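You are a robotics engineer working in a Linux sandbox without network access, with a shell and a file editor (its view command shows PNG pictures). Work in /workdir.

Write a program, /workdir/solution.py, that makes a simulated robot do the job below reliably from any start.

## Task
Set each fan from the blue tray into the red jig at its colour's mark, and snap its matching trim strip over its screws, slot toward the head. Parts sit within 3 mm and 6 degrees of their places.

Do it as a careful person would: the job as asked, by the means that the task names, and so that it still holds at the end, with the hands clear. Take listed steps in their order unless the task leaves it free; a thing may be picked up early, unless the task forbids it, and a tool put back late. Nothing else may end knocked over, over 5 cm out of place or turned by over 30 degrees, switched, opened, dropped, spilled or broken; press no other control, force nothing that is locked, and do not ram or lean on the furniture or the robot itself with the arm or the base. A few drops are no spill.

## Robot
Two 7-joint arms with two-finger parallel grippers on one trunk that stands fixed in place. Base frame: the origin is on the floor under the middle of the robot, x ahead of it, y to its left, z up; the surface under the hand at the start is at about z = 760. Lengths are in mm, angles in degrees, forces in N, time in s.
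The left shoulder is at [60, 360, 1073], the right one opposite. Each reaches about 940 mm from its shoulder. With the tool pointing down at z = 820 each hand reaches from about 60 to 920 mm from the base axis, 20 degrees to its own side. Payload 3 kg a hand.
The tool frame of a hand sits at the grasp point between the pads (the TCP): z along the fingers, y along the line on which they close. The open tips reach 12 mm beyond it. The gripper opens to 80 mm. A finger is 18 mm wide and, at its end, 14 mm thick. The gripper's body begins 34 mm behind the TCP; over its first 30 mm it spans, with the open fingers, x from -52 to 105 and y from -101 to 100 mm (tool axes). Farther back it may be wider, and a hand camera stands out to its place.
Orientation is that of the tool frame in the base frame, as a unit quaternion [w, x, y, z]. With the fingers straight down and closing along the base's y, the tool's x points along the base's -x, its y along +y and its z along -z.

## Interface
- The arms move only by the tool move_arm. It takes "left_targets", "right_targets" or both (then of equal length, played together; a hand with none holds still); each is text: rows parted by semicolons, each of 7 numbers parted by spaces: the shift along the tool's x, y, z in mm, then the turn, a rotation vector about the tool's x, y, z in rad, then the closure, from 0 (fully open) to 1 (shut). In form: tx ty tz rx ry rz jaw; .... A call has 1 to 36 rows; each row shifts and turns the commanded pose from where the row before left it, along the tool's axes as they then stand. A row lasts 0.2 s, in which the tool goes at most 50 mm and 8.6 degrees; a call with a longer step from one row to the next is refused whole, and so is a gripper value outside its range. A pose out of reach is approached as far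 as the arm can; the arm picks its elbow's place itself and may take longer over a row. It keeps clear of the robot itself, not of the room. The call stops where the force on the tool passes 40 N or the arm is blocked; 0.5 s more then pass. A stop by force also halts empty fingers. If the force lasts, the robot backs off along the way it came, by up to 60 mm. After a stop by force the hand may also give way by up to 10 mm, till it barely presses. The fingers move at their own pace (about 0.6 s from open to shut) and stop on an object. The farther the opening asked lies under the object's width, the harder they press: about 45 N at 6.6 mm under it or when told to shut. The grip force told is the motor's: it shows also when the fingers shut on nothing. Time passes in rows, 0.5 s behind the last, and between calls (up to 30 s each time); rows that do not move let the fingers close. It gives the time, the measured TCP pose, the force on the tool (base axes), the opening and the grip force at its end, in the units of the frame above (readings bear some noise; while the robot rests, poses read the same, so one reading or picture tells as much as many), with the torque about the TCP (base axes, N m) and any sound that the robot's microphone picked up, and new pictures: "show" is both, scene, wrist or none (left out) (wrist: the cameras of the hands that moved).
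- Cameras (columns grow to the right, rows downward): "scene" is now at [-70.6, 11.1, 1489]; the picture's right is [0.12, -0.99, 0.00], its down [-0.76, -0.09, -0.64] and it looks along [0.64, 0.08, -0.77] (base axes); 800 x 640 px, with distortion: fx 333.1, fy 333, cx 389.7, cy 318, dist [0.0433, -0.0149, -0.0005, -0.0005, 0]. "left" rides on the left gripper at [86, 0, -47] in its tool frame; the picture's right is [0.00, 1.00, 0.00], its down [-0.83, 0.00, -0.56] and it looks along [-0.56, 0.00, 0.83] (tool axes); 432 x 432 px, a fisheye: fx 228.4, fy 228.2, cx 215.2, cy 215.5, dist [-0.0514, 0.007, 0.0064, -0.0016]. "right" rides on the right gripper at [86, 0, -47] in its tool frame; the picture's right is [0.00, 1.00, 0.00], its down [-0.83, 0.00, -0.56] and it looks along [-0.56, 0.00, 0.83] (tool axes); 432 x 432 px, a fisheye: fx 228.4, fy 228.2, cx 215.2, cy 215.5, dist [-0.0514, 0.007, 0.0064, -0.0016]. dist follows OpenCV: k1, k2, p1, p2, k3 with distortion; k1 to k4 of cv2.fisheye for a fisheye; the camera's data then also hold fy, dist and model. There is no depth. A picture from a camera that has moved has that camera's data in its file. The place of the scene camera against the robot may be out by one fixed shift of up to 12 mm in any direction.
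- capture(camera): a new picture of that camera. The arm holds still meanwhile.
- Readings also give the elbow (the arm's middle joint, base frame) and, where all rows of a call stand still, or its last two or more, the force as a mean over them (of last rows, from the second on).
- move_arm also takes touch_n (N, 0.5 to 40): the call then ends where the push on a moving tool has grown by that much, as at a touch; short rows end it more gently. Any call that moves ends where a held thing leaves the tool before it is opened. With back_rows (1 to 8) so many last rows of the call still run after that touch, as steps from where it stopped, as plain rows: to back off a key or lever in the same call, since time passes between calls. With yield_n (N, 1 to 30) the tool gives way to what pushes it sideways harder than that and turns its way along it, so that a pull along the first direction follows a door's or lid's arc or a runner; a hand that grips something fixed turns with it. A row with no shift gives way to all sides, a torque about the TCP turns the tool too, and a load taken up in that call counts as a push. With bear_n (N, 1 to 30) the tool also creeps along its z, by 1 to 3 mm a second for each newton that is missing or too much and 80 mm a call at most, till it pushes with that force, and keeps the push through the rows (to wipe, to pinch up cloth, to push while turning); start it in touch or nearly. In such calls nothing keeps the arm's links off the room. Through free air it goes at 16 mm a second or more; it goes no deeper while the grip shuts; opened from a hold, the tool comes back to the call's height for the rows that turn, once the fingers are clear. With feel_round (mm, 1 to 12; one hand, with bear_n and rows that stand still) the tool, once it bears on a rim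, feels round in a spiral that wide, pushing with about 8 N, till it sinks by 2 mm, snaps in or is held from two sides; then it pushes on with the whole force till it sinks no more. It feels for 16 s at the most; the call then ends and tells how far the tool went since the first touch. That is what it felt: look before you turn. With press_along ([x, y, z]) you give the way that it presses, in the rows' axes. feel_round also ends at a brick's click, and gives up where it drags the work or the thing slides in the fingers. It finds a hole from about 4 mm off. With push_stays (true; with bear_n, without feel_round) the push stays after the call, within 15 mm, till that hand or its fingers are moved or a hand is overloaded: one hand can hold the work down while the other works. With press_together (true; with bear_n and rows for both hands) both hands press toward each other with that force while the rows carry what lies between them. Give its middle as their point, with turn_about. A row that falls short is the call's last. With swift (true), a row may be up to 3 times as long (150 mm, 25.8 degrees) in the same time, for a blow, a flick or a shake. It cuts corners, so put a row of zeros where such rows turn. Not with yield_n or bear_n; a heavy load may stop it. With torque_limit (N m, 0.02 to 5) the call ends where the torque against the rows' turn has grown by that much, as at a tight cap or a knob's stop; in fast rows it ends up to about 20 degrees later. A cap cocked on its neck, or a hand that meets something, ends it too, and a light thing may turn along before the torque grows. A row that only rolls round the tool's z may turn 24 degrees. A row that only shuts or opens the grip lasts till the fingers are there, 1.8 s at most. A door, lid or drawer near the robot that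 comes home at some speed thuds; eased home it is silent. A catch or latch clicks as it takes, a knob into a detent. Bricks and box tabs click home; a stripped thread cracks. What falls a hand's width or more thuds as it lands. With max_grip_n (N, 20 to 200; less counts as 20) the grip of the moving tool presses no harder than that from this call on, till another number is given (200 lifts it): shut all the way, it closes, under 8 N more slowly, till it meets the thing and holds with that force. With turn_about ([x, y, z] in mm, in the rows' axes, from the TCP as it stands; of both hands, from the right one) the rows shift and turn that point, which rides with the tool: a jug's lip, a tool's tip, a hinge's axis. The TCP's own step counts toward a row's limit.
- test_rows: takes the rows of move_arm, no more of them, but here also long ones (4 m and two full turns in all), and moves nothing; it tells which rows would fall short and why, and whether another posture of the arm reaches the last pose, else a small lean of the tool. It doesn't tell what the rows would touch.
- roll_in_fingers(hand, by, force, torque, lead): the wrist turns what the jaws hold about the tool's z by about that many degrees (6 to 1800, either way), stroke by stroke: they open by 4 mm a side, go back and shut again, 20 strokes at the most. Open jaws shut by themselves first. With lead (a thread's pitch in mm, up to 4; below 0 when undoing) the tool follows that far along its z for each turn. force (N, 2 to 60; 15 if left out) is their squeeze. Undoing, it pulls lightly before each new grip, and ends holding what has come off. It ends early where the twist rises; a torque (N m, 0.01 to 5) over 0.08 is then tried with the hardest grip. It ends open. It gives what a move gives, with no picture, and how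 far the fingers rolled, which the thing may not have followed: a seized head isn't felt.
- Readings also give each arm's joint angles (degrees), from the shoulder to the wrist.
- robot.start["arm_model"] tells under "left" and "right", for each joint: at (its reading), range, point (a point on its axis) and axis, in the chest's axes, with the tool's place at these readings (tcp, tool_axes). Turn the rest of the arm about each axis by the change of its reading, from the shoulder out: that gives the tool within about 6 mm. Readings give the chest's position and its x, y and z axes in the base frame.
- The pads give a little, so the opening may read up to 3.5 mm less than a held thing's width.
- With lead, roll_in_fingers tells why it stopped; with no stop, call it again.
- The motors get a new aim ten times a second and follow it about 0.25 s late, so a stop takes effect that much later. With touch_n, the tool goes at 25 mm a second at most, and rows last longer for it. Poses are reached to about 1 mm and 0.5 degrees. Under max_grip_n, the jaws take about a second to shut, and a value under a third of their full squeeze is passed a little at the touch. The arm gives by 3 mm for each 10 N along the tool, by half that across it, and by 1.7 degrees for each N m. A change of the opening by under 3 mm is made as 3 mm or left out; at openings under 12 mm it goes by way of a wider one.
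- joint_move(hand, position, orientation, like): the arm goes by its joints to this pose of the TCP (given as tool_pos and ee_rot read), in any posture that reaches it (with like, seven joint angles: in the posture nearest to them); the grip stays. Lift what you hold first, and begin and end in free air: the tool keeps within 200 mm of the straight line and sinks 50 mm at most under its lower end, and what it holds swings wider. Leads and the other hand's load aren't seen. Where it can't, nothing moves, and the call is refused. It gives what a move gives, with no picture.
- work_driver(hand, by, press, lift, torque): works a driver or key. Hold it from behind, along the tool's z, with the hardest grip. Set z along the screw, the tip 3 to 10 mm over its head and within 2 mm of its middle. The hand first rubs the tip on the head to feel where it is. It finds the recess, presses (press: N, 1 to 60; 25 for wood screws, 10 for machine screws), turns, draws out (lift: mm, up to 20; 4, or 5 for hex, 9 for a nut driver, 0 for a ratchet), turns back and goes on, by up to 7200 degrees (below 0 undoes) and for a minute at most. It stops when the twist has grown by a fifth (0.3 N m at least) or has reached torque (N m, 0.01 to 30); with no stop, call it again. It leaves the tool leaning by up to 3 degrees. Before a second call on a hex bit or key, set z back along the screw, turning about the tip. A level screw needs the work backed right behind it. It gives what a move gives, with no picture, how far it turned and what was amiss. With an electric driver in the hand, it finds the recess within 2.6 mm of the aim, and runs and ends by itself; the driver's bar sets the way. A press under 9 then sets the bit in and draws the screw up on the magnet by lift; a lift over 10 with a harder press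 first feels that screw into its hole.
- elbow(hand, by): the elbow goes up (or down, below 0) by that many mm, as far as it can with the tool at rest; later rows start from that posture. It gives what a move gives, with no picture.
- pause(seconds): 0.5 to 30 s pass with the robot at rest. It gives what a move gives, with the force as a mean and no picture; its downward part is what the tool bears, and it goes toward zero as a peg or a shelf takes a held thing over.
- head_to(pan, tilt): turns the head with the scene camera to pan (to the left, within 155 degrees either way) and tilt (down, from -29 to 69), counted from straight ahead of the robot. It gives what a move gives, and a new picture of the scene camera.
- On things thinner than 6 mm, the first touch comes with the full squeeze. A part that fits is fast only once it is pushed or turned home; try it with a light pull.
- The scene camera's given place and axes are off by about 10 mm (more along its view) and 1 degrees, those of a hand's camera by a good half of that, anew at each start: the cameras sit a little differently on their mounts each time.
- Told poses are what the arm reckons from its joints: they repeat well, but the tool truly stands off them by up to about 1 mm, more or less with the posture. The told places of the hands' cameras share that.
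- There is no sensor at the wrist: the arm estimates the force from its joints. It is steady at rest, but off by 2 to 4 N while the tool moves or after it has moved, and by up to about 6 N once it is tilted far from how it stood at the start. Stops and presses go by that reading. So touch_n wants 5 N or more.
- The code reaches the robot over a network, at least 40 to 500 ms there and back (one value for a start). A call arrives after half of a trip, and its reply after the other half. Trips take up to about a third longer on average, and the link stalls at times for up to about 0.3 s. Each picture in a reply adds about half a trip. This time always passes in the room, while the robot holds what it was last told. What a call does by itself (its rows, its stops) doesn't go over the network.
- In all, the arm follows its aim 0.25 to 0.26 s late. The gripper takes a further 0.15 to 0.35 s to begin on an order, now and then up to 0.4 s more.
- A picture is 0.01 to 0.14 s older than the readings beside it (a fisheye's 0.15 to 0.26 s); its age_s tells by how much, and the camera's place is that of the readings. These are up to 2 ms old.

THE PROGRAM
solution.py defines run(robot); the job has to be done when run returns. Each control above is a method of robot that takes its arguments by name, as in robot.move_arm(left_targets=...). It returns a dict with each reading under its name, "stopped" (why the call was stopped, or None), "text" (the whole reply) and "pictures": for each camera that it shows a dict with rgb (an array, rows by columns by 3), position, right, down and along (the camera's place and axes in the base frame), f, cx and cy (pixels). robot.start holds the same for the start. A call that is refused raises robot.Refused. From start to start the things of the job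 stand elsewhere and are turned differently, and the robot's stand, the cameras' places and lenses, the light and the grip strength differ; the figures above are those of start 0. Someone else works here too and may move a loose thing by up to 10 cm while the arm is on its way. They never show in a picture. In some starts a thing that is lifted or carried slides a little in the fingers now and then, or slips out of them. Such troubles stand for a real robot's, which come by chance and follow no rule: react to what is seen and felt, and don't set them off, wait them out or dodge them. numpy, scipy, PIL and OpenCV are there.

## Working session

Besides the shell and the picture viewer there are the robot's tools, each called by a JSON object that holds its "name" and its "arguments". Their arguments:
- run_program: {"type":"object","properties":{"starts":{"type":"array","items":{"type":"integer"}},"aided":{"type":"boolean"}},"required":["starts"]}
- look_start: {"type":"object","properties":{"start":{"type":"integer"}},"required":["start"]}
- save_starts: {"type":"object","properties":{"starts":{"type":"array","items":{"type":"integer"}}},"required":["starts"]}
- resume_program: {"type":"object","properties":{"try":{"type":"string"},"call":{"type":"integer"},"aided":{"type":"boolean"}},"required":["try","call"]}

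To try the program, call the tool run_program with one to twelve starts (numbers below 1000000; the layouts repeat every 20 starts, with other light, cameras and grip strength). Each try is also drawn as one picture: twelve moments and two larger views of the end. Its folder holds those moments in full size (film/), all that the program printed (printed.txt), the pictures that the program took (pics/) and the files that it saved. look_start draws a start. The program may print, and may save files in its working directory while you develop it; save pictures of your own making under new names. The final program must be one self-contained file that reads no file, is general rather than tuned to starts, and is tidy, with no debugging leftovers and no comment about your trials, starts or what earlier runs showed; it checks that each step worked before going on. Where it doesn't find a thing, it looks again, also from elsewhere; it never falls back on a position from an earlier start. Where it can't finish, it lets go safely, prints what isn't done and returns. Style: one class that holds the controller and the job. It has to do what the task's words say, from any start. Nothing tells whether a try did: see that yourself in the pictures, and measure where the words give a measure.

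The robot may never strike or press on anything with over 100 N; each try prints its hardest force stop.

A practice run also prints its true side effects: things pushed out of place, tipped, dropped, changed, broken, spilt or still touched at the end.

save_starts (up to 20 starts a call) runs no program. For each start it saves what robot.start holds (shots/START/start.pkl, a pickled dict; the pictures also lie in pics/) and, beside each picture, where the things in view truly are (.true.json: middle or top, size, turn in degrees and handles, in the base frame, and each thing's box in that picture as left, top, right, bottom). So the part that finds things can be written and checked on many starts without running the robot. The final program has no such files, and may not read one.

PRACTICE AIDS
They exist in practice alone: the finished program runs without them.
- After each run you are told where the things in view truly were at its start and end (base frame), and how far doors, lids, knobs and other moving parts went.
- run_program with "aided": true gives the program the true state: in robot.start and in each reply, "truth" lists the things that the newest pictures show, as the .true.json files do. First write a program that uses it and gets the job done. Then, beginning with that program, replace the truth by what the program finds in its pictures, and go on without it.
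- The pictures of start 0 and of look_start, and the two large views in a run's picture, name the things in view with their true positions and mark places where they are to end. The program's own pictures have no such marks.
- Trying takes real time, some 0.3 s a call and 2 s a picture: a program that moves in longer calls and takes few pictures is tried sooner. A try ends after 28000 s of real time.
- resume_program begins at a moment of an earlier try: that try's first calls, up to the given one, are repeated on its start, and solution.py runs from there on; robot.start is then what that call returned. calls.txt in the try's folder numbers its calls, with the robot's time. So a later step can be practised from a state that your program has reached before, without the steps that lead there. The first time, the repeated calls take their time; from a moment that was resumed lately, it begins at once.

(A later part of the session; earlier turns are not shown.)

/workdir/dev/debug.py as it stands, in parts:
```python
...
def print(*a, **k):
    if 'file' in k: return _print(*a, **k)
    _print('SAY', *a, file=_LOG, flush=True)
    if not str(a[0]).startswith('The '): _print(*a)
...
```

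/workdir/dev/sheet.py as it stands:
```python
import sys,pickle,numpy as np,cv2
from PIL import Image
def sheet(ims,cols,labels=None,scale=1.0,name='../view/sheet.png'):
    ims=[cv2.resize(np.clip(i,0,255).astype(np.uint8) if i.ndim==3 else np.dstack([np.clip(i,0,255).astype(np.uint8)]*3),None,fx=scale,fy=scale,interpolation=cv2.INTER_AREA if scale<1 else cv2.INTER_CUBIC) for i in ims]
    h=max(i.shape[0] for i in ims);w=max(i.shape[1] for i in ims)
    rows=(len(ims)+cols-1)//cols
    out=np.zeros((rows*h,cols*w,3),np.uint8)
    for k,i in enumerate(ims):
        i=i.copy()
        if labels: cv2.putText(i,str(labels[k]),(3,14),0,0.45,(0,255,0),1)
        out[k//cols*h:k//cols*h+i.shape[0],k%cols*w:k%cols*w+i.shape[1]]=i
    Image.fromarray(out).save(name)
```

View /workdir/view/sheet.png

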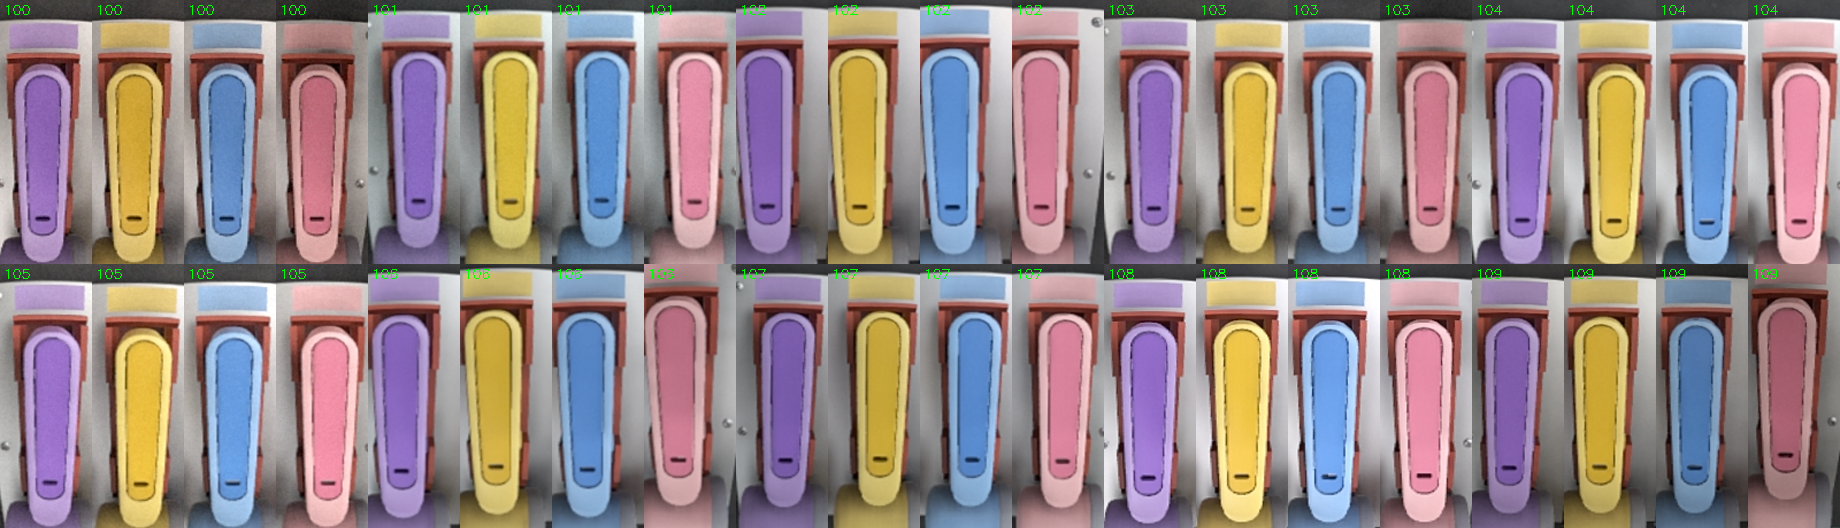

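{"name": "run_program", "arguments": {"starts": [110,111,112,113,114,115,116,117,118,119]}}

```text
start 110: the program ran to its end; ended at 527 s after 334 calls; force stops 0; side effects: none; picture: runs/032_start110/film.png
truly, at the start (base frame, mm): pink tray fan middle [609.0, 349.0, 789.0], turned 2.0 degrees; blue tray fan middle [603.0, 497.0, 789.0], turned 2.0 degrees; yellow tray fan middle [612.0, 275.0, 789.0], turned 2.0 degrees; purple tray fan middle [606.0, 423.0, 789.0], turned 2.0 degrees; pink trim strip middle [595.0, -253.0, 777.0], turned 0.0 degrees; blue trim strip middle [595.0, -341.0, 777.0], turned 0.0 degrees; yellow trim strip middle [595.0, -209.0, 777.0], turned 0.0 degrees; purple trim strip middle [595.0, -297.0, 777.0], turned 0.0 degrees; fan tray middle [608.0, 386.0, 767.0], turned -88.0 degrees; trim strip middle [815.0, 315.0, 801.0], turned 0.0 degrees; carton flap middle [877.0, -110.0, 950.0], turned to -0.0 degrees (shut 0.0, open 150.0); finished hand fan middle [826.0, 315.0, 783.0], turned 0.0 degrees; trim strip middle [815.0, 140.0, 801.0], turned 0.0 degrees; finished hand fan middle [826.0, 140.0, 783.0], turned 0.0 degrees
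truly, at the end (base frame, mm): pink tray fan middle [619.0, 114.0, 797.0], turned 0.0 degrees; blue tray fan middle [618.0, 38.0, 797.0], turned 0.0 degrees; yellow tray fan middle [619.0, -38.0, 797.0], turned 0.0 degrees; purple tray fan middle [618.0, -114.0, 797.0], turned 0.0 degrees; pink trim strip middle [578.0, 114.0, 813.0], turned 0.0 degrees; blue trim strip middle [577.0, 38.0, 813.0], turned 0.0 degrees; yellow trim strip middle [578.0, -38.0, 813.0], turned 0.0 degrees; purple trim strip middle [577.0, -114.0, 813.0], turned 0.0 degrees; fan tray middle [608.0, 386.0, 767.0], turned -88.0 degrees; trim strip middle [815.0, 315.0, 801.0], turned 0.0 degrees; finished hand fan middle [826.0, 315.0, 783.0], turned 0.0 degrees; batch card middle [820.0, -270.0, 760.0], turned -90.0 degrees
truly, parts that move: carton flap turns from 0 (shut) to 150 (open) degrees: -0 at the start, -0 to 125 on the way, -0 at the end; carton flap turns from 0 (shut) to 150 (open) degrees: -0 at the start, -0 to -0 on the way, -0 at the end; carton flap turns from 0 (shut) to 150 (open) degrees: 125 at the start, 125 to 125 on the way, 125 at the end; fan head turns from 0 (shut) to 80 (open) degrees: 0 at the start, 0 to 0 on the way, 0 at the end; top pedestal drawer slides from 0 (shut) to 455 (open) mm: 0 at the start, 0 to 0 on the way, 0 at the end; fan impeller turns from 0 (shut) to 360 (open) degrees: 0 at the start, 0 to 0 on the way, 0 at the end; fan head turns from 0 (shut) to 80 (open) degrees: 0 at the start, 0 to 0 on the way, 0 at the end; fan head turns from 0 (shut) to 80 (open) degrees: 0 at the start, 0 to 0 on the way, 0 at the end

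start 111: the program ran to its end; ended at 596 s after 333 calls; force stops 0; side effects: none; picture: runs/032_start111/film.png
truly, at the start (base frame, mm): pink tray fan middle [564.0, 267.0, 789.0], turned 0.0 degrees; blue tray fan middle [563.0, 415.0, 789.0], turned 0.0 degrees; yellow tray fan middle [565.0, 193.0, 789.0], turned 0.0 degrees; purple tray fan middle [564.0, 341.0, 789.0], turned 0.0 degrees; pink trim strip middle [545.0, -303.0, 777.0], turned 0.0 degrees; blue trim strip middle [545.0, -391.0, 777.0], turned 0.0 degrees; yellow trim strip middle [545.0, -259.0, 777.0], turned 0.0 degrees; purple trim strip middle [545.0, -347.0, 777.0], turned 0.0 degrees; fan tray middle [565.0, 304.0, 767.0], turned -90.0 degrees; carton flap middle [827.0, -160.0, 950.0], turned to -0.0 degrees (shut 0.0, open 150.0); trim strip middle [765.0, 265.0, 801.0], turned 0.0 degrees; batch card middle [770.0, -320.0, 760.0], turned -90.0 degrees; trim strip middle [765.0, 90.0, 801.0], turned 0.0 degrees; fan carton middle [830.0, -160.0, 855.0], turned -90.0 degrees; finished hand fan middle [776.0, 265.0, 783.0], turned 0.0 degrees; finished hand fan middle [776.0, 90.0, 783.0], turned 0.0 degrees
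truly, at the end (base frame, mm): pink tray fan middle [569.0, 64.0, 797.0], turned 0.0 degrees; blue tray fan middle [568.0, -12.0, 797.0], turned 0.0 degrees; yellow tray fan middle [568.0, -88.0, 797.0], turned 0.0 degrees; purple tray fan middle [568.0, -164.0, 797.0], turned 0.0 degrees; pink trim strip middle [528.0, 64.0, 813.0], turned 0.0 degrees; blue trim strip middle [527.0, -12.0, 813.0], turned 0.0 degrees; yellow trim strip middle [527.0, -88.0, 813.0], turned 0.0 degrees; purple trim strip middle [527.0, -164.0, 813.0], turned 0.0 degrees; fan tray middle [565.0, 304.0, 767.0], turned -90.0 degrees; trim strip middle [765.0, 265.0, 801.0], turned 0.0 degrees; finished hand fan middle [776.0, 265.0, 783.0], turned 0.0 degrees; batch card middle [770.0, -320.0, 760.0], turned -90.0 degrees; trim strip middle [765.0, 90.0, 801.0], turned 0.0 degrees; carton flap middle [827.0, -160.0, 950.0], turned to -0.0 degrees (shut 0.0, open 150.0)
truly, parts that move: carton flap turns from 0 (shut) to 150 (open) degrees: -0 at the start, -0 to 125 on the way, -0 at the end; carton flap turns from 0 (shut) to 150 (open) degrees: -0 at the start, -0 to -0 on the way, -0 at the end; carton flap turns from 0 (shut) to 150 (open) degrees: 125 at the start, 125 to 125 on the way, 125 at the end; fan head turns from 0 (shut) to 80 (open) degrees: 0 at the start, 0 to 0 on the way, 0 at the end; top pedestal drawer slides from 0 (shut) to 455 (open) mm: 0 at the start, 0 to 0 on the way, 0 at the end; fan impeller turns from 0 (shut) to 360 (open) degrees: 0 at the start, 0 to 0 on the way, 0 at the end; fan head turns from 0 (shut) to 80 (open) degrees: 0 at the start, 0 to 0 on the way, 0 at the end; fan head turns from 0 (shut) to 80 (open) degrees: 0 at the start, 0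 to 0 on the way, 0 at the end

start 112: the program ran to its end; ended at 5363 s after 3674 calls; force stops 6, the hardest at 40 N; side effects: none; picture: runs/032_start112/film.png
truly, at the start (base frame, mm): pink tray fan middle [497.0, 305.0, 789.0], turned -5.0 degrees; blue tray fan middle [509.0, 452.0, 789.0], turned -5.0 degrees; yellow tray fan middle [491.0, 231.0, 789.0], turned -5.0 degrees; purple tray fan middle [503.0, 379.0, 789.0], turned -5.0 degrees; pink trim strip middle [495.0, -253.0, 777.0], turned 0.0 degrees; blue trim strip middle [495.0, -341.0, 777.0], turned 0.0 degrees; yellow trim strip middle [495.0, -209.0, 777.0], turned 0.0 degrees; purple trim strip middle [495.0, -297.0, 777.0], turned 0.0 degrees; carton flap middle [777.0, -110.0, 950.0], turned to -0.0 degrees (shut 0.0, open 150.0); fan carton middle [780.0, -110.0, 855.0], turned -90.0 degrees; trim strip middle [715.0, 140.0, 801.0], turned 0.0 degrees; fan tray middle [501.0, 342.0, 767.0], turned -95.0 degrees; trim strip middle [715.0, 315.0, 801.0], turned 0.0 degrees; finished hand fan middle [726.0, 140.0, 783.0], turned 0.0 degrees; batch card middle [720.0, -270.0, 760.0], turned -90.0 degrees; carton flap middle [832.0, 0.0, 979.0], turned to 125.0 degrees (shut 0.0, open 150.0)
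truly, at the end (base frame, mm): pink tray fan middle [518.0, 114.0, 797.0], turned 0.0 degrees; blue tray fan middle [518.0, 38.0, 797.0], turned 0.0 degrees; yellow tray fan middle [518.0, -38.0, 797.0], turned 0.0 degrees; purple tray fan middle [518.0, -114.0, 797.0], turned 0.0 degrees; pink trim strip middle [477.0, 114.0, 814.0], turned 0.0 degrees; blue trim strip middle [477.0, 38.0, 813.0], turned 0.0 degrees; yellow trim strip middle [477.0, -38.0, 813.0], turned 0.0 degrees; purple trim strip middle [477.0, -114.0, 813.0], turned 0.0 degrees; fan tray middle [499.0, 321.0, 767.0], turned -97.0 degrees; trim strip middle [715.0, 315.0, 801.0], turned 0.0 degrees; finished hand fan middle [726.0, 315.0, 783.0], turned 0.0 degrees; batch card middle [720.0, -270.0, 760.0], turned -90.0 degrees; carton flap middle [777.0, -110.0, 950.0], turned to -0.0 degrees (shut 0.0, open 150.0); battery cell middle [762.0, 564.0, 771.0], turned -158.0 degrees; handle shell middle [767.0, 550.0, 766.0], turned -68.0 degrees; fan head middle [814.0, 315.0, 788.0], turned to 0.0 degrees (shut 0.0, open 80.0)
truly, parts that move: carton flap turns from 0 (shut) to 150 (open) degrees: -0 at the start, -0 to -0 on the way, -0 at the end; carton flap turns from 0 (shut) to 150 (open) degrees: 125 at the start, 125 to 125 on the way, 125 at the end; carton flap turns from 0 (shut) to 150 (open) degrees: -0 at the start, -0 to 125 on the way, -0 at the end; top pedestal drawer slides from 0 (shut) to 455 (open) mm: 0 at the start, 0 to 0 on the way, 0 at the end; fan head turns from 0 (shut) to 80 (open) degrees: 0 at the start, 0 to 0 on the way, 0 at the end; fan impeller turns from 0 (shut) to 360 (open) degrees: 0 at the start, 0 to 0 on the way, 0 at the end; fan head turns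 from 0 (shut) to 80 (open) degrees: 0 at the start, 0 to 0 on the way, 0 at the end; fan head turns from 0 (shut) to 80 (open) degrees: 0 at the start, 0 to 0 on the way, 0 at the end
(right hand): the force on the tool passed its limit at 40 N (the readings are from after the stop).
The yellow fan: stopped in row 2 (right hand): the force on the tool passed its limit at 40 N (the readings are from after the stop).
The yellow fan: it does not go into its nest.
The yellow fan: stopped in row 15 (left hand): the held thing left the tool.
The yellow fan: it does not go into its nest.
The yellow fan: it does not go into its nest.
The yellow fan: it does not go into its nest.
The yellow fan: it does not go into its nest.
The yellow fan: it does not go into its nest.
The yellow fan: it does not go into its nest.
The yellow fan: it does not go into its nest.
The purple fan: it does not go into its nest.
The purple fan: it does not go into its nest.
The purple fan: it does not go into its nest.
The purple fan: it does not go into its nest.
The purple fan: it does not go into its nest.
The purple fan: it does not go into its nest.
The blue trim strip: stopped in row 5 (left hand): the force on the tool passed its limit at 40 N (the readings are from after the stop).
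The blue trim strip: stopped in row 4 (left hand): the force on the tool passed its limit at 40 N (the readings are from after the stop).
The blue trim strip: it is not in sight.
The blue trim strip: it is not in sight.
The blue trim strip: the right arm does not reach there.
The blue trim strip: the right arm does not reach there.
The blue trim strip: the right arm does not reach there.
The blue trim strip: the right arm does not reach there.
The blue trim strip: the right arm does not reach there.
The blue trim strip: it is not in sight.
The yellow fan: it does not go into its nest.
The yellow fan: it does not go into its nest.
The yellow fan: it does not go into its nest.
The yellow fan: it does not go into its nest.
The yellow fan: it does not go into its nest.
The yellow fan: it does not go into its nest.
The yellow fan: it does not go into its nest.
The yellow fan: it does not go into its nest.
The yellow fan: it does not go into its nest.
The yellow fan: it does not go into its nest.
The blue trim strip: the right arm does not reach there.
The blue trim strip: the right arm does not reach there.
The blue trim strip: the right arm does not reach there.
The blue trim strip: it does not come to lie upright.
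The blue trim strip: it does not come to lie upright.
The blue trim strip: it does not come to lie upright.
The blue trim strip: it lay upside down and had to be turned over.

start 113: the program ran to its end; ended at 619 s after 335 calls; force stops 0; side effects: none; picture: runs/032_start113/film.png
truly, at the start (base frame, mm): pink tray fan middle [449.0, 246.0, 789.0], turned -6.0 degrees; blue tray fan middle [465.0, 394.0, 789.0], turned -6.0 degrees; yellow tray fan middle [441.0, 173.0, 789.0], turned -6.0 degrees; purple tray fan middle [457.0, 320.0, 789.0], turned -6.0 degrees; pink trim strip middle [445.0, -303.0, 777.0], turned 0.0 degrees; blue trim strip middle [445.0, -391.0, 777.0], turned 0.0 degrees; yellow trim strip middle [445.0, -259.0, 777.0], turned 0.0 degrees; purple trim strip middle [445.0, -347.0, 777.0], turned 0.0 degrees; trim strip middle [665.0, 90.0, 801.0], turned 0.0 degrees; trim strip middle [665.0, 265.0, 801.0], turned 0.0 degrees; fan tray middle [454.0, 283.0, 767.0], turned -96.0 degrees; finished hand fan middle [676.0, 90.0, 783.0], turned 0.0 degrees; finished hand fan middle [676.0, 265.0, 783.0], turned 0.0 degrees; carton flap middle [727.0, -160.0, 950.0], turned to -0.0 degrees (shut 0.0, open 150.0); carton flap middle [782.0, -50.0, 979.0], turned to 125.0 degrees (shut 0.0, open 150.0); fan head middle [764.0, 90.0, 788.0], turned to 0.0 degrees (shut 0.0, open 80.0)
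truly, at the end (base frame, mm): pink tray fan middle [468.0, 64.0, 797.0], turned 0.0 degrees; blue tray fan middle [469.0, -12.0, 797.0], turned 0.0 degrees; yellow tray fan middle [469.0, -88.0, 797.0], turned 0.0 degrees; purple tray fan middle [468.0, -164.0, 797.0], turned 0.0 degrees; pink trim strip middle [427.0, 64.0, 813.0], turned 0.0 degrees; blue trim strip middle [428.0, -12.0, 813.0], turned 1.0 degrees; yellow trim strip middle [428.0, -88.0, 813.0], turned 0.0 degrees; purple trim strip middle [427.0, -164.0, 813.0], turned 0.0 degrees; fan tray middle [454.0, 283.0, 767.0], turned -96.0 degrees; trim strip middle [665.0, 265.0, 801.0], turned 0.0 degrees; finished hand fan middle [676.0, 265.0, 783.0], turned 0.0 degrees; batch card middle [670.0, -320.0, 760.0], turned -90.0 degrees; carton flap middle [727.0, -160.0, 950.0], turned to -0.0 degrees (shut 0.0, open 150.0); fan head middle [764.0, 265.0, 788.0], turned to 0.0 degrees (shut 0.0, open 80.0); fan impeller middle [765.0, 258.0, 788.0], turned to 0.0 degrees (shut 0.0, open 360.0); battery cell middle [712.0, 514.0, 771.0], turned -158.0 degrees
truly, parts that move: carton flap turns from 0 (shut) to 150 (open) degrees: -0 at the start, -0 to -0 on the way, -0 at the end; carton flap turns from 0 (shut) to 150 (open) degrees: 125 at the start, 125 to 125 on the way, 125 at the end; fan head turns from 0 (shut) to 80 (open) degrees: 0 at the start, 0 to 0 on the way, 0 at the end; carton flap turns from 0 (shut) to 150 (open) degrees: -0 at the start, -0 to 125 on the way, -0 at the end; fan impeller turns from 0 (shut) to 360 (open) degrees: 0 at the start, 0 to 0 on the way, 0 at the end; top pedestal drawer slides from 0 (shut) to 455 (open) mm: 0 at the start, 0 to 0 on the way, 0 at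 the end; fan head turns from 0 (shut) to 80 (open) degrees: 0 at the start, 0 to 0 on the way, 0 at the end; fan head turns from 0 (shut) to 80 (open) degrees: 0 at the start, 0 to 0 on the way, 0 at the end

start 114: the program ran to its end; ended at 531 s after 333 calls; force stops 0; side effects: none; picture: runs/032_start114/film.png
truly, at the start (base frame, mm): pink tray fan middle [556.0, 263.0, 789.0], turned 3.0 degrees; blue tray fan middle [550.0, 411.0, 789.0], turned 3.0 degrees; yellow tray fan middle [560.0, 189.0, 789.0], turned 3.0 degrees; purple tray fan middle [553.0, 337.0, 789.0], turned 3.0 degrees; pink trim strip middle [545.0, -303.0, 777.0], turned 0.0 degrees; blue trim strip middle [545.0, -391.0, 777.0], turned 0.0 degrees; yellow trim strip middle [545.0, -259.0, 777.0], turned 0.0 degrees; purple trim strip middle [545.0, -347.0, 777.0], turned 0.0 degrees; fan tray middle [556.0, 301.0, 767.0], turned -87.0 degrees; carton flap middle [827.0, -160.0, 950.0], turned to -0.0 degrees (shut 0.0, open 150.0); trim strip middle [765.0, 265.0, 801.0], turned 0.0 degrees; trim strip middle [765.0, 90.0, 801.0], turned 0.0 degrees; batch card middle [770.0, -320.0, 760.0], turned -90.0 degrees; fan carton middle [830.0, -160.0, 855.0], turned -90.0 degrees; finished hand fan middle [776.0, 265.0, 783.0], turned 0.0 degrees; finished hand fan middle [776.0, 90.0, 783.0], turned 0.0 degrees
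truly, at the end (base frame, mm): pink tray fan middle [569.0, 64.0, 797.0], turned 0.0 degrees; blue tray fan middle [569.0, -12.0, 797.0], turned 0.0 degrees; yellow tray fan middle [568.0, -88.0, 797.0], turned 0.0 degrees; purple tray fan middle [568.0, -164.0, 797.0], turned 0.0 degrees; pink trim strip middle [528.0, 64.0, 813.0], turned 0.0 degrees; blue trim strip middle [527.0, -12.0, 813.0], turned 0.0 degrees; yellow trim strip middle [527.0, -88.0, 813.0], turned 0.0 degrees; purple trim strip middle [527.0, -164.0, 813.0], turned 0.0 degrees; fan tray middle [556.0, 301.0, 767.0], turned -87.0 degrees; trim strip middle [765.0, 265.0, 801.0], turned 0.0 degrees; finished hand fan middle [776.0, 265.0, 783.0], turned 0.0 degrees; batch card middle [770.0, -320.0, 760.0], turned -90.0 degrees; carton flap middle [827.0, -160.0, 950.0], turned to -0.0 degrees (shut 0.0, open 150.0); trim strip middle [765.0, 90.0, 801.0], turned 0.0 degrees
truly, parts that move: carton flap turns from 0 (shut) to 150 (open) degrees: -0 at the start, -0 to 125 on the way, -0 at the end; carton flap turns from 0 (shut) to 150 (open) degrees: -0 at the start, -0 to -0 on the way, -0 at the end; carton flap turns from 0 (shut) to 150 (open) degrees: 125 at the start, 125 to 125 on the way, 125 at the end; fan head turns from 0 (shut) to 80 (open) degrees: 0 at the start, 0 to 0 on the way, 0 at the end; top pedestal drawer slides from 0 (shut) to 455 (open) mm: 0 at the start, 0 to 0 on the way, 0 at the end; fan impeller turns from 0 (shut) to 360 (open) degrees: 0 at the start, 0 to 0 on the way, 0 at the end; fan head turns from 0 (shut) to 80 (open) degrees: 0 at the start, 0 to 0 on the way, 0 at the end; fan head turns from 0 (shut) to 80 (open) degrees: 0 at the start, 0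 to 0 on the way, 0 at the end

start 115: the program ran to its end; ended at 607 s after 335 calls; force stops 0; side effects: none; picture: runs/032_start115/film.png
truly, at the start (base frame, mm): pink tray fan middle [499.0, 344.0, 789.0], turned 1.0 degrees; blue tray fan middle [496.0, 491.0, 789.0], turned 1.0 degrees; yellow tray fan middle [500.0, 270.0, 789.0], turned 1.0 degrees; purple tray fan middle [497.0, 417.0, 789.0], turned 1.0 degrees; pink trim strip middle [495.0, -203.0, 777.0], turned 0.0 degrees; blue trim strip middle [495.0, -291.0, 777.0], turned 0.0 degrees; yellow trim strip middle [495.0, -159.0, 777.0], turned 0.0 degrees; purple trim strip middle [495.0, -247.0, 777.0], turned 0.0 degrees; carton flap middle [777.0, -60.0, 950.0], turned to -0.0 degrees (shut 0.0, open 150.0); fan tray middle [499.0, 381.0, 767.0], turned -89.0 degrees; fan carton middle [780.0, -60.0, 855.0], turned -90.0 degrees; trim strip middle [715.0, 190.0, 801.0], turned 0.0 degrees; carton flap middle [832.0, 50.0, 979.0], turned to 125.0 degrees (shut 0.0, open 150.0); trim strip middle [715.0, 365.0, 801.0], turned 0.0 degrees; finished hand fan middle [726.0, 190.0, 783.0], turned 0.0 degrees; batch card middle [720.0, -220.0, 760.0], turned -90.0 degrees
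truly, at the end (base frame, mm): pink tray fan middle [518.0, 164.0, 797.0], turned 0.0 degrees; blue tray fan middle [518.0, 88.0, 797.0], turned 0.0 degrees; yellow tray fan middle [517.0, 12.0, 796.0], turned 0.0 degrees; purple tray fan middle [518.0, -64.0, 797.0], turned 0.0 degrees; pink trim strip middle [477.0, 164.0, 813.0], turned 0.0 degrees; blue trim strip middle [477.0, 88.0, 813.0], turned 0.0 degrees; yellow trim strip middle [476.0, 12.0, 813.0], turned 0.0 degrees; purple trim strip middle [477.0, -64.0, 813.0], turned 0.0 degrees; fan tray middle [499.0, 381.0, 767.0], turned -89.0 degrees; trim strip middle [715.0, 365.0, 801.0], turned 0.0 degrees; finished hand fan middle [726.0, 365.0, 783.0], turned 0.0 degrees; batch card middle [720.0, -220.0, 760.0], turned -90.0 degrees; carton flap middle [777.0, -60.0, 950.0], turned to -0.0 degrees (shut 0.0, open 150.0); battery cell middle [762.0, 614.0, 771.0], turned -158.0 degrees; handle shell middle [767.0, 600.0, 766.0], turned -68.0 degrees; fan head middle [814.0, 365.0, 788.0], turned to 0.0 degrees (shut 0.0, open 80.0)
truly, parts that move: carton flap turns from 0 (shut) to 150 (open) degrees: -0 at the start, -0 to -0 on the way, -0 at the end; carton flap turns from 0 (shut) to 150 (open) degrees: 125 at the start, 125 to 125 on the way, 125 at the end; carton flap turns from 0 (shut) to 150 (open) degrees: -0 at the start, -0 to 125 on the way, -0 at the end; top pedestal drawer slides from 0 (shut) to 455 (open) mm: 0 at the start, 0 to 0 on the way, 0 at the end; fan head turns from 0 (shut) to 80 (open) degrees: 0 at the start, 0 to 0 on the way, 0 at the end; fan impeller turns from 0 (shut) to 360 (open) degrees: 0 at the start, 0 to 0 on the way, 0 at the end; fan head turns from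 0 (shut) to 80 (open) degrees: 0 at the start, 0 to 0 on the way, 0 at the end; fan head turns from 0 (shut) to 80 (open) degrees: 0 at the start, 0 to 0 on the way, 0 at the end

start 116: the program ran to its end; ended at 1012 s after 556 calls; force stops 0; side effects: none; picture: runs/032_start116/film.png
truly, at the start (base frame, mm): pink tray fan middle [600.0, 400.0, 789.0], turned 1.0 degrees; blue tray fan middle [598.0, 548.0, 789.0], turned 1.0 degrees; yellow tray fan middle [602.0, 326.0, 789.0], turned 1.0 degrees; purple tray fan middle [599.0, 474.0, 789.0], turned 1.0 degrees; pink trim strip middle [595.0, -203.0, 777.0], turned 0.0 degrees; blue trim strip middle [595.0, -291.0, 777.0], turned 0.0 degrees; yellow trim strip middle [595.0, -159.0, 777.0], turned 0.0 degrees; purple trim strip middle [595.0, -247.0, 777.0], turned 0.0 degrees; carton flap middle [877.0, -60.0, 950.0], turned to -0.0 degrees (shut 0.0, open 150.0); fan tray middle [601.0, 437.0, 767.0], turned -89.0 degrees; trim strip middle [815.0, 365.0, 801.0], turned 0.0 degrees; fan carton middle [880.0, -60.0, 855.0], turned -90.0 degrees; trim strip middle [815.0, 190.0, 801.0], turned 0.0 degrees; batch card middle [820.0, -220.0, 760.0], turned -90.0 degrees; finished hand fan middle [826.0, 365.0, 783.0], turned 0.0 degrees; finished hand fan middle [826.0, 190.0, 783.0], turned 0.0 degrees
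truly, at the end (base frame, mm): pink tray fan middle [618.0, 164.0, 797.0], turned 0.0 degrees; blue tray fan middle [618.0, 88.0, 797.0], turned 0.0 degrees; yellow tray fan middle [619.0, 12.0, 797.0], turned 0.0 degrees; purple tray fan middle [618.0, -64.0, 797.0], turned 0.0 degrees; pink trim strip middle [577.0, 164.0, 813.0], turned 0.0 degrees; blue trim strip middle [577.0, 88.0, 813.0], turned 0.0 degrees; yellow trim strip middle [578.0, 12.0, 813.0], turned 0.0 degrees; purple trim strip middle [577.0, -65.0, 813.0], turned 0.0 degrees; fan tray middle [601.0, 437.0, 767.0], turned -89.0 degrees; trim strip middle [815.0, 365.0, 801.0], turned 0.0 degrees; finished hand fan middle [826.0, 365.0, 783.0], turned 0.0 degrees; batch card middle [820.0, -220.0, 760.0], turned -90.0 degrees
truly, parts that move: carton flap turns from 0 (shut) to 150 (open) degrees: -0 at the start, -0 to -0 on the way, -0 at the end; carton flap turns from 0 (shut) to 150 (open) degrees: -0 at the start, -0 to -0 on the way, -0 at the end; carton flap turns from 0 (shut) to 150 (open) degrees: 125 at the start, 125 to 125 on the way, 125 at the end; fan head turns from 0 (shut) to 80 (open) degrees: 0 at the start, 0 to 0 on the way, 0 at the end; top pedestal drawer slides from 0 (shut) to 455 (open) mm: 0 at the start, 0 to 0 on the way, 0 at the end; fan impeller turns from 0 (shut) to 360 (open) degrees: 0 at the start, 0 to 0 on the way, 0 at the end; fan head turns from 0 (shut) to 80 (open) degrees: 0 at the start, 0 to 0 on the way, 0 at the end; fan head turns from 0 (shut) to 80 (open) degrees: 0 at the start, 0 to 0 on the way, 0 at the end
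The pink trim strip: stopped in row 7 (right hand): the held thing left the tool.
The pink trim strip: it does not come to lie upright.
The pink trim strip: it lay upside down and had to be turned over.
The purple trim strip: its place could not be measured.

start 117: the program ran to its end; ended at 798 s after 489 calls; force stops 0; side effects: none; picture: runs/032_start117/film.png
truly, at the start (base frame, mm): pink tray fan middle [592.0, 400.0, 789.0], turned -3.0 degrees; blue tray fan middle [600.0, 548.0, 789.0], turned -3.0 degrees; yellow tray fan middle [589.0, 326.0, 789.0], turned -3.0 degrees; purple tray fan middle [596.0, 474.0, 789.0], turned -3.0 degrees; pink trim strip middle [595.0, -153.0, 777.0], turned 0.0 degrees; blue trim strip middle [595.0, -241.0, 777.0], turned 0.0 degrees; yellow trim strip middle [595.0, -109.0, 777.0], turned 0.0 degrees; purple trim strip middle [595.0, -197.0, 777.0], turned 0.0 degrees; carton flap middle [877.0, -10.0, 950.0], turned to -0.0 degrees (shut 0.0, open 150.0); fan tray middle [595.0, 437.0, 767.0], turned -93.0 degrees; batch card middle [820.0, -170.0, 760.0], turned -90.0 degrees; fan carton middle [880.0, -10.0, 855.0], turned -90.0 degrees; trim strip middle [815.0, 415.0, 801.0], turned 0.0 degrees; fan carton middle [880.0, 100.0, 855.0], turned -90.0 degrees; carton flap middle [932.0, 100.0, 979.0], turned to 125.0 degrees (shut 0.0, open 150.0); trim strip middle [815.0, 240.0, 801.0], turned 0.0 degrees
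truly, at the end (base frame, mm): pink tray fan middle [618.0, 214.0, 797.0], turned 0.0 degrees; blue tray fan middle [618.0, 138.0, 797.0], turned 0.0 degrees; yellow tray fan middle [618.0, 62.0, 797.0], turned 0.0 degrees; purple tray fan middle [619.0, -14.0, 797.0], turned 0.0 degrees; pink trim strip middle [577.0, 214.0, 813.0], turned 0.0 degrees; blue trim strip middle [577.0, 138.0, 813.0], turned 0.0 degrees; yellow trim strip middle [577.0, 62.0, 813.0], turned 0.0 degrees; purple trim strip middle [578.0, -14.0, 813.0], turned 0.0 degrees; fan tray middle [595.0, 437.0, 767.0], turned -93.0 degrees; trim strip middle [815.0, 415.0, 801.0], turned 0.0 degrees; finished hand fan middle [826.0, 415.0, 783.0], turned 0.0 degrees; batch card middle [820.0, -170.0, 760.0], turned -90.0 degrees
truly, parts that move: carton flap turns from 0 (shut) to 150 (open) degrees: -0 at the start, -0 to -0 on the way, -0 at the end; carton flap turns from 0 (shut) to 150 (open) degrees: 125 at the start, 125 to 125 on the way, 125 at the end; fan head turns from 0 (shut) to 80 (open) degrees: 0 at the start, 0 to 0 on the way, 0 at the end; carton flap turns from 0 (shut) to 150 (open) degrees: -0 at the start, -0 to 125 on the way, -0 at the end; top pedestal drawer slides from 0 (shut) to 455 (open) mm: 0 at the start, 0 to 0 on the way, 0 at the end; fan impeller turns from 0 (shut) to 360 (open) degrees: 0 at the start, 0 to 0 on the way, 0 at the end; fan head turns from 0 (shut) to 80 (open) degrees: 0 at the start, 0 to 0 on the way, 0 at the end; fan head turns from 0 (shut) to 80 (open) degrees: 0 at the start, 0 to 0 on the way, 0 at the end
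The blue trim strip: stopped in row 31 (right hand): the held thing left the tool.
The yellow trim strip: stopped in row 19 (right hand): the held thing left the tool.
The purple trim strip: stopped in row 10 (right hand): the held thing left the tool.
The purple trim strip: it lay upside down and had to be turned over.

start 118: the program ran to its end; ended at 535 s after 333 calls; force stops 0; side effects: none; picture: runs/032_start118/film.png
truly, at the start (base frame, mm): pink tray fan middle [514.0, 201.0, 789.0], turned 1.0 degrees; blue tray fan middle [511.0, 349.0, 789.0], turned 1.0 degrees; yellow tray fan middle [515.0, 127.0, 789.0], turned 1.0 degrees; purple tray fan middle [512.0, 275.0, 789.0], turned 1.0 degrees; pink trim strip middle [495.0, -353.0, 777.0], turned 0.0 degrees; blue trim strip middle [495.0, -441.0, 777.0], turned 0.0 degrees; yellow trim strip middle [495.0, -309.0, 777.0], turned 0.0 degrees; purple trim strip middle [495.0, -397.0, 777.0], turned 0.0 degrees; trim strip middle [715.0, 215.0, 801.0], turned 0.0 degrees; finished hand fan middle [726.0, 215.0, 783.0], turned 0.0 degrees; fan tray middle [514.0, 238.0, 767.0], turned -89.0 degrees; trim strip middle [715.0, 40.0, 801.0], turned 0.0 degrees; finished hand fan middle [726.0, 40.0, 783.0], turned 0.0 degrees; fan impeller middle [815.0, 208.0, 788.0], turned to 0.0 degrees (shut 0.0, open 360.0); fan head middle [814.0, 215.0, 788.0], turned to 0.0 degrees (shut 0.0, open 80.0); carton flap middle [777.0, -210.0, 950.0], turned to -0.0 degrees (shut 0.0, open 150.0)
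truly, at the end (base frame, mm): pink tray fan middle [519.0, 14.0, 797.0], turned 0.0 degrees; blue tray fan middle [518.0, -62.0, 797.0], turned 0.0 degrees; yellow tray fan middle [518.0, -138.0, 797.0], turned 0.0 degrees; purple tray fan middle [518.0, -214.0, 797.0], turned 0.0 degrees; pink trim strip middle [478.0, 14.0, 813.0], turned 0.0 degrees; blue trim strip middle [477.0, -62.0, 813.0], turned 0.0 degrees; yellow trim strip middle [477.0, -138.0, 813.0], turned 0.0 degrees; purple trim strip middle [477.0, -214.0, 813.0], turned 0.0 degrees; fan tray middle [514.0, 238.0, 767.0], turned -89.0 degrees; trim strip middle [715.0, 215.0, 801.0], turned 0.0 degrees; finished hand fan middle [726.0, 215.0, 783.0], turned 0.0 degrees; batch card middle [720.0, -370.0, 760.0], turned -90.0 degrees; carton flap middle [777.0, -210.0, 950.0], turned to -0.0 degrees (shut 0.0, open 150.0); battery cell middle [762.0, 464.0, 771.0], turned -158.0 degrees; handle shell middle [767.0, 450.0, 766.0], turned -68.0 degrees; fan head middle [814.0, 215.0, 788.0], turned to 0.0 degrees (shut 0.0, open 80.0)
truly, parts that move: fan impeller turns from 0 (shut) to 360 (open) degrees: 0 at the start, 0 to 0 on the way, 0 at the end; fan head turns from 0 (shut) to 80 (open) degrees: 0 at the start, 0 to 0 on the way, 0 at the end; carton flap turns from 0 (shut) to 150 (open) degrees: -0 at the start, -0 to 125 on the way, -0 at the end; carton flap turns from 0 (shut) to 150 (open) degrees: -0 at the start, -0 to -0 on the way, -0 at the end; carton flap turns from 0 (shut) to 150 (open) degrees: 125 at the start, 125 to 125 on the way, 125 at the end; top pedestal drawer slides from 0 (shut) to 455 (open) mm: 0 at the start, 0 to 0 on the way, 0 at the end; fan head turns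 from 0 (shut) to 80 (open) degrees: 0 at the start, 0 to 0 on the way, 0 at the end; fan head turns from 0 (shut) to 80 (open) degrees: 0 at the start, 0 to 0 on the way, 0 at the end

start 119: the program ran to its end; ended at 546 s after 336 calls; force stops 0; side effects: none; picture: runs/032_start119/film.png
truly, at the start (base frame, mm): pink tray fan middle [651.0, 312.0, 789.0], turned -5.0 degrees; blue tray fan middle [664.0, 459.0, 789.0], turned -5.0 degrees; yellow tray fan middle [644.0, 238.0, 789.0], turned -5.0 degrees; purple tray fan middle [657.0, 385.0, 789.0], turned -5.0 degrees; pink trim strip middle [645.0, -253.0, 777.0], turned 0.0 degrees; blue trim strip middle [645.0, -341.0, 777.0], turned 0.0 degrees; yellow trim strip middle [645.0, -209.0, 777.0], turned 0.0 degrees; purple trim strip middle [645.0, -297.0, 777.0], turned 0.0 degrees; fan tray middle [655.0, 349.0, 767.0], turned -95.0 degrees; carton flap middle [927.0, -110.0, 950.0], turned to -0.0 degrees (shut 0.0, open 150.0)
truly, at the end (base frame, mm): pink tray fan middle [668.0, 114.0, 797.0], turned 0.0 degrees; blue tray fan middle [668.0, 38.0, 797.0], turned 0.0 degrees; yellow tray fan middle [669.0, -38.0, 797.0], turned 0.0 degrees; purple tray fan middle [668.0, -114.0, 797.0], turned 0.0 degrees; pink trim strip middle [627.0, 114.0, 813.0], turned 0.0 degrees; blue trim strip middle [627.0, 38.0, 813.0], turned 0.0 degrees; yellow trim strip middle [628.0, -38.0, 813.0], turned 0.0 degrees; purple trim strip middle [627.0, -114.0, 813.0], turned 0.0 degrees; fan tray middle [655.0, 349.0, 767.0], turned -95.0 degrees; trim strip middle [865.0, 315.0, 801.0], turned 0.0 degrees
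truly, parts that move: carton flap turns from 0 (shut) to 150 (open) degrees: -0 at the start, -0 to 125 on the way, -0 at the end; carton flap turns from 0 (shut) to 150 (open) degrees: -0 at the start, -0 to -0 on the way, -0 at the end; carton flap turns from 0 (shut) to 150 (open) degrees: 125 at the start, 125 to 125 on the way, 125 at the end; fan head turns from 0 (shut) to 80 (open) degrees: 0 at the start, 0 to 0 on the way, 0 at the end; top pedestal drawer slides from 0 (shut) to 455 (open) mm: 0 at the start, 0 to 0 on the way, 0 at the end; fan impeller turns from 0 (shut) to 360 (open) degrees: 0 at the start, 0 to 0 on the way, 0 at the end; fan head turns from 0 (shut) to 80 (open) degrees: 0 at the start, 0 to 0 on the way, 0 at the end; fan head turns from 0 (shut) to 80 (open) degrees: 0 at the start, 0 to 0 on the way, 0 at the end
```

```bash
cd /workdir/dev; python - <<'EOF'
import glob
from sheet import *
d='../runs/031_start104'
fs=sorted(glob.glob(d+'/pics/*_right.png'),key=lambda f:int(f.split('/')[-1].split('_')[0]))
fs=[f for f in fs if 145<int(f.split('/')[-1].split('_')[0])<235]
sheet([255*(np.array(Image.open(f).convert('RGB'))[30:400,90:340]/255)**0.8 for f in fs],9,[f.split('/')[-1] for f in fs],0.8)
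EOF
```

```text
(no output)
```

View /workdir/view/sheet.png

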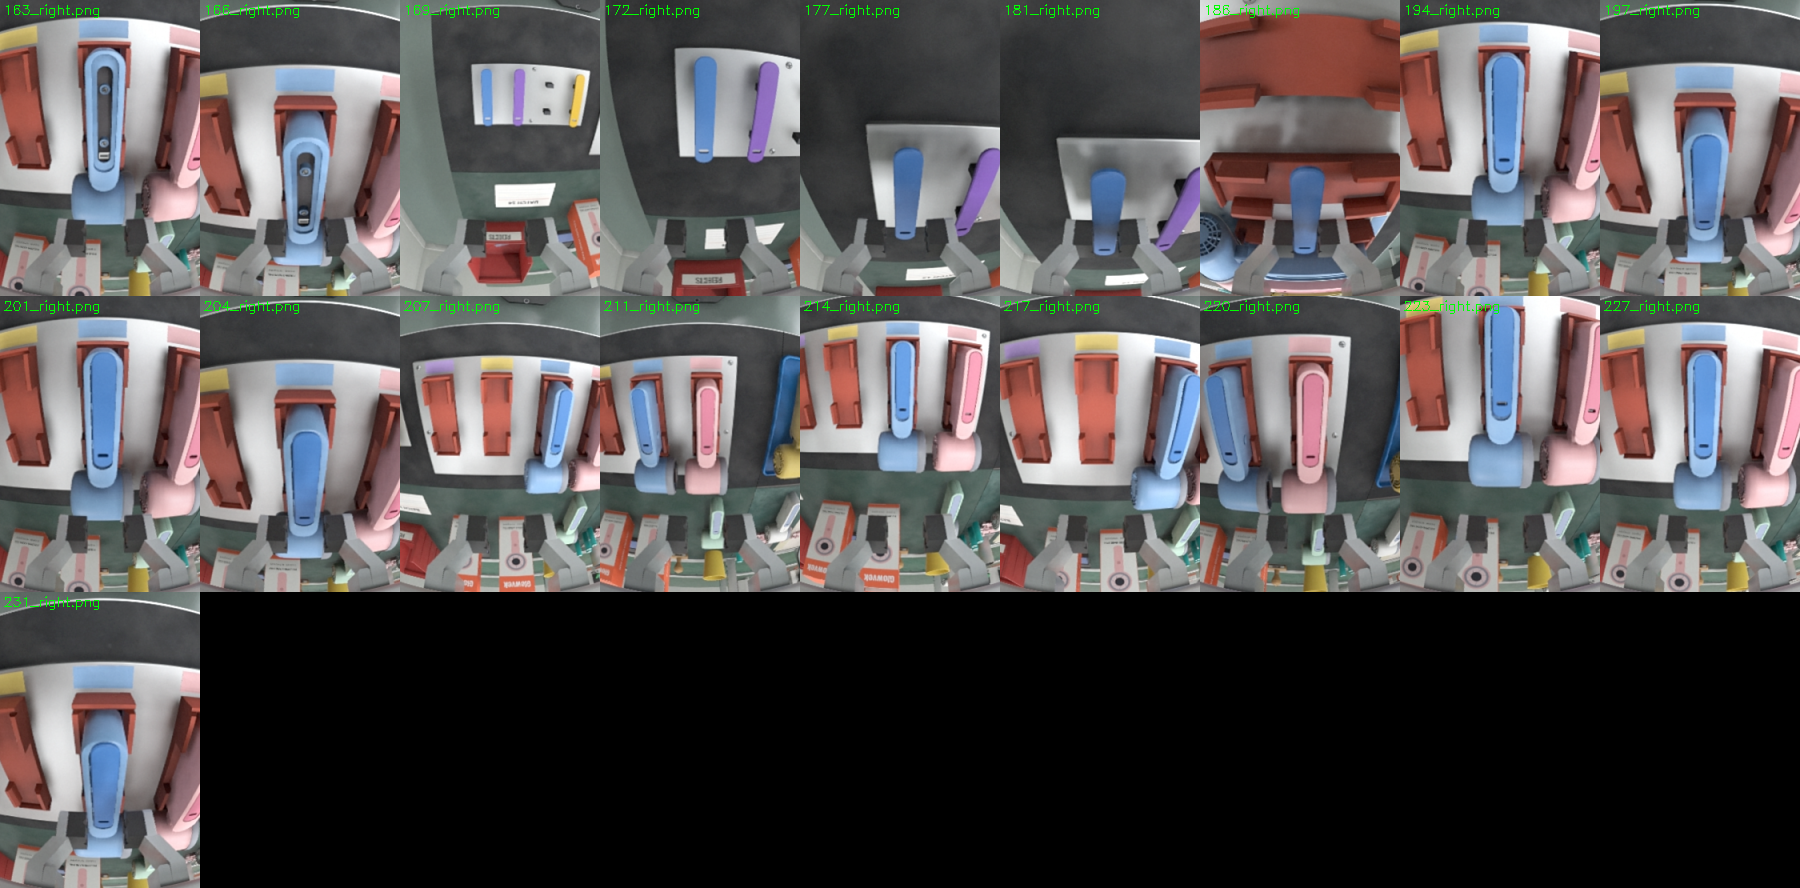

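```bash
cd /workdir/runs/032_start112; cut -c1-120 printed.txt | uniq -c | head -30; ls pics | wc -l; head -3 calls.txt; grep -v "move_arm\|pause\|capture" calls.txt | head -20; ls film
```

```text
      1 The pink trim strip: stopped in row 29 (right hand): the held thing left the tool.
      1 The blue trim strip: stopped in row 4 (right hand): the held thing left the tool.
      1 The blue trim strip: stopped in row 21 (right hand): the held thing left the tool.
      1 The blue trim strip: it is not in sight.
      1 The blue trim strip: stopped in row 4 (right hand): the force on the tool passed its limit at 40 N (the readings are fro
      1 The blue trim strip: its place could not be measured.
      1 The blue trim strip: it is no longer where it was seen.
      1 The blue trim strip: it is not in sight.
      1 The blue trim strip: stopped in row 5 (left hand): the force on the tool passed its limit at 40 N (the readings are from
      1 The blue trim strip: stopped in row 2 (right hand): the force on the tool passed its limit at 40 N (the readings are fro
      1 The yellow fan: stopped in row 2 (right hand): the force on the tool passed its limit at 40 N (the readings are from aft
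      1 The yellow fan: it does not go into its nest.
      1 The yellow fan: stopped in row 15 (left hand): the held thing left the tool.
      7 The yellow fan: it does not go into its nest.
      6 The purple fan: it does not go into its nest.
      1 The blue trim strip: stopped in row 5 (left hand): the force on the tool passed its limit at 40 N (the readings are from
      1 The blue trim strip: stopped in row 4 (left hand): the force on the tool passed its limit at 40 N (the readings are from
      2 The blue trim strip: it is not in sight.
      5 The blue trim strip: the right arm does not reach there.
      1 The blue trim strip: it is not in sight.
     10 The yellow fan: it does not go into its nest.
      3 The blue trim strip: the right arm does not reach there.
      3 The blue trim strip: it does not come to lie upright.
      1 The blue trim strip: it lay upside down and had to be turned over.
2036
1 2.2 s move_arm
2 4.4 s move_arm
3 5.5 s pause
217 368.3 s joint_move
864 1206.6 s joint_move
1083 1522.9 s joint_move
1203 1713.3 s joint_move
1323 1905.9 s joint_move
1443 2099.1 s joint_move
1480 2165.2 s joint_move
1541 2265.1 s joint_move
1602 2365.4 s joint_move
1663 2465.8 s joint_move
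1724 2565.4 s joint_move
1785 2665.4 s joint_move
1882 2814.4 s joint_move
2684 3833.8 s joint_move
2863 4113.2 s joint_move
3042 4397.8 s joint_move
3293 4748.2 s joint_move
3389 4907.5 s joint_move
3537 5153.4 s joint_move
3545 5171.7 s joint_move
00_0s.png
01_108s.png
02_228s.png
03_562s.png
04_944s.png
05_1293s.png
06_1969s.png
07_2559s.png
08_3146s.png
09_3868s.png
10_4521s.png
11_5363s.png
```

```bash
cd /workdir/dev; cat > pics.py <<'EOF'
import glob,sys
from sheet import *
d=glob.glob('../runs/'+sys.argv[1])[0]; a,b=int(sys.argv[2]),int(sys.argv[3]); every=int(sys.argv[4]) if len(sys.argv)>4 else 1
num=lambda f:int(f.split('/')[-1].split('_')[0])
fs=[f for f in sorted(glob.glob(d+'/pics/*_[lr]*.png'),key=num) if a<=num(f)<=b][::every]
print(len(fs))
sheet([255*(np.array(Image.open(f).convert('RGB'))[20:380,50:380]/255)**0.8 for f in fs[:40]],10,[f.split('/')[-1][:-4] for f in fs],0.58)
EOF
python pics.py 032_start112 70 260
```

```text
42
```

View /workdir/view/sheet.png

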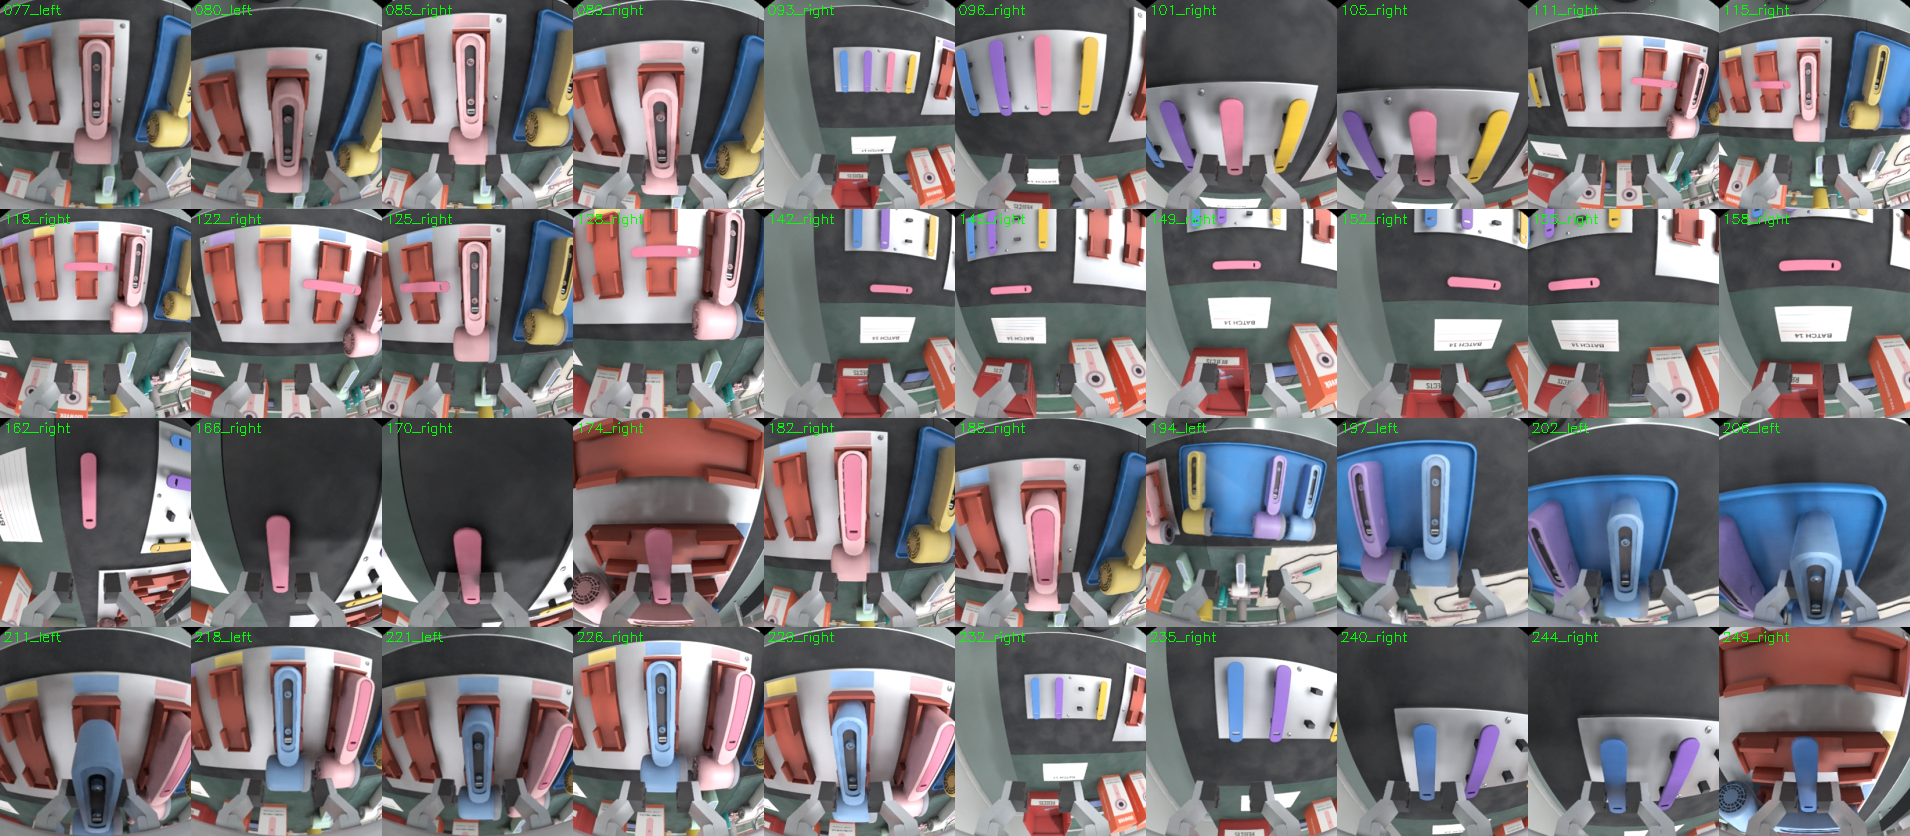

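```bash
cd /workdir/dev; python pics.py 032_start112 250 700 3
```

```text
46
```

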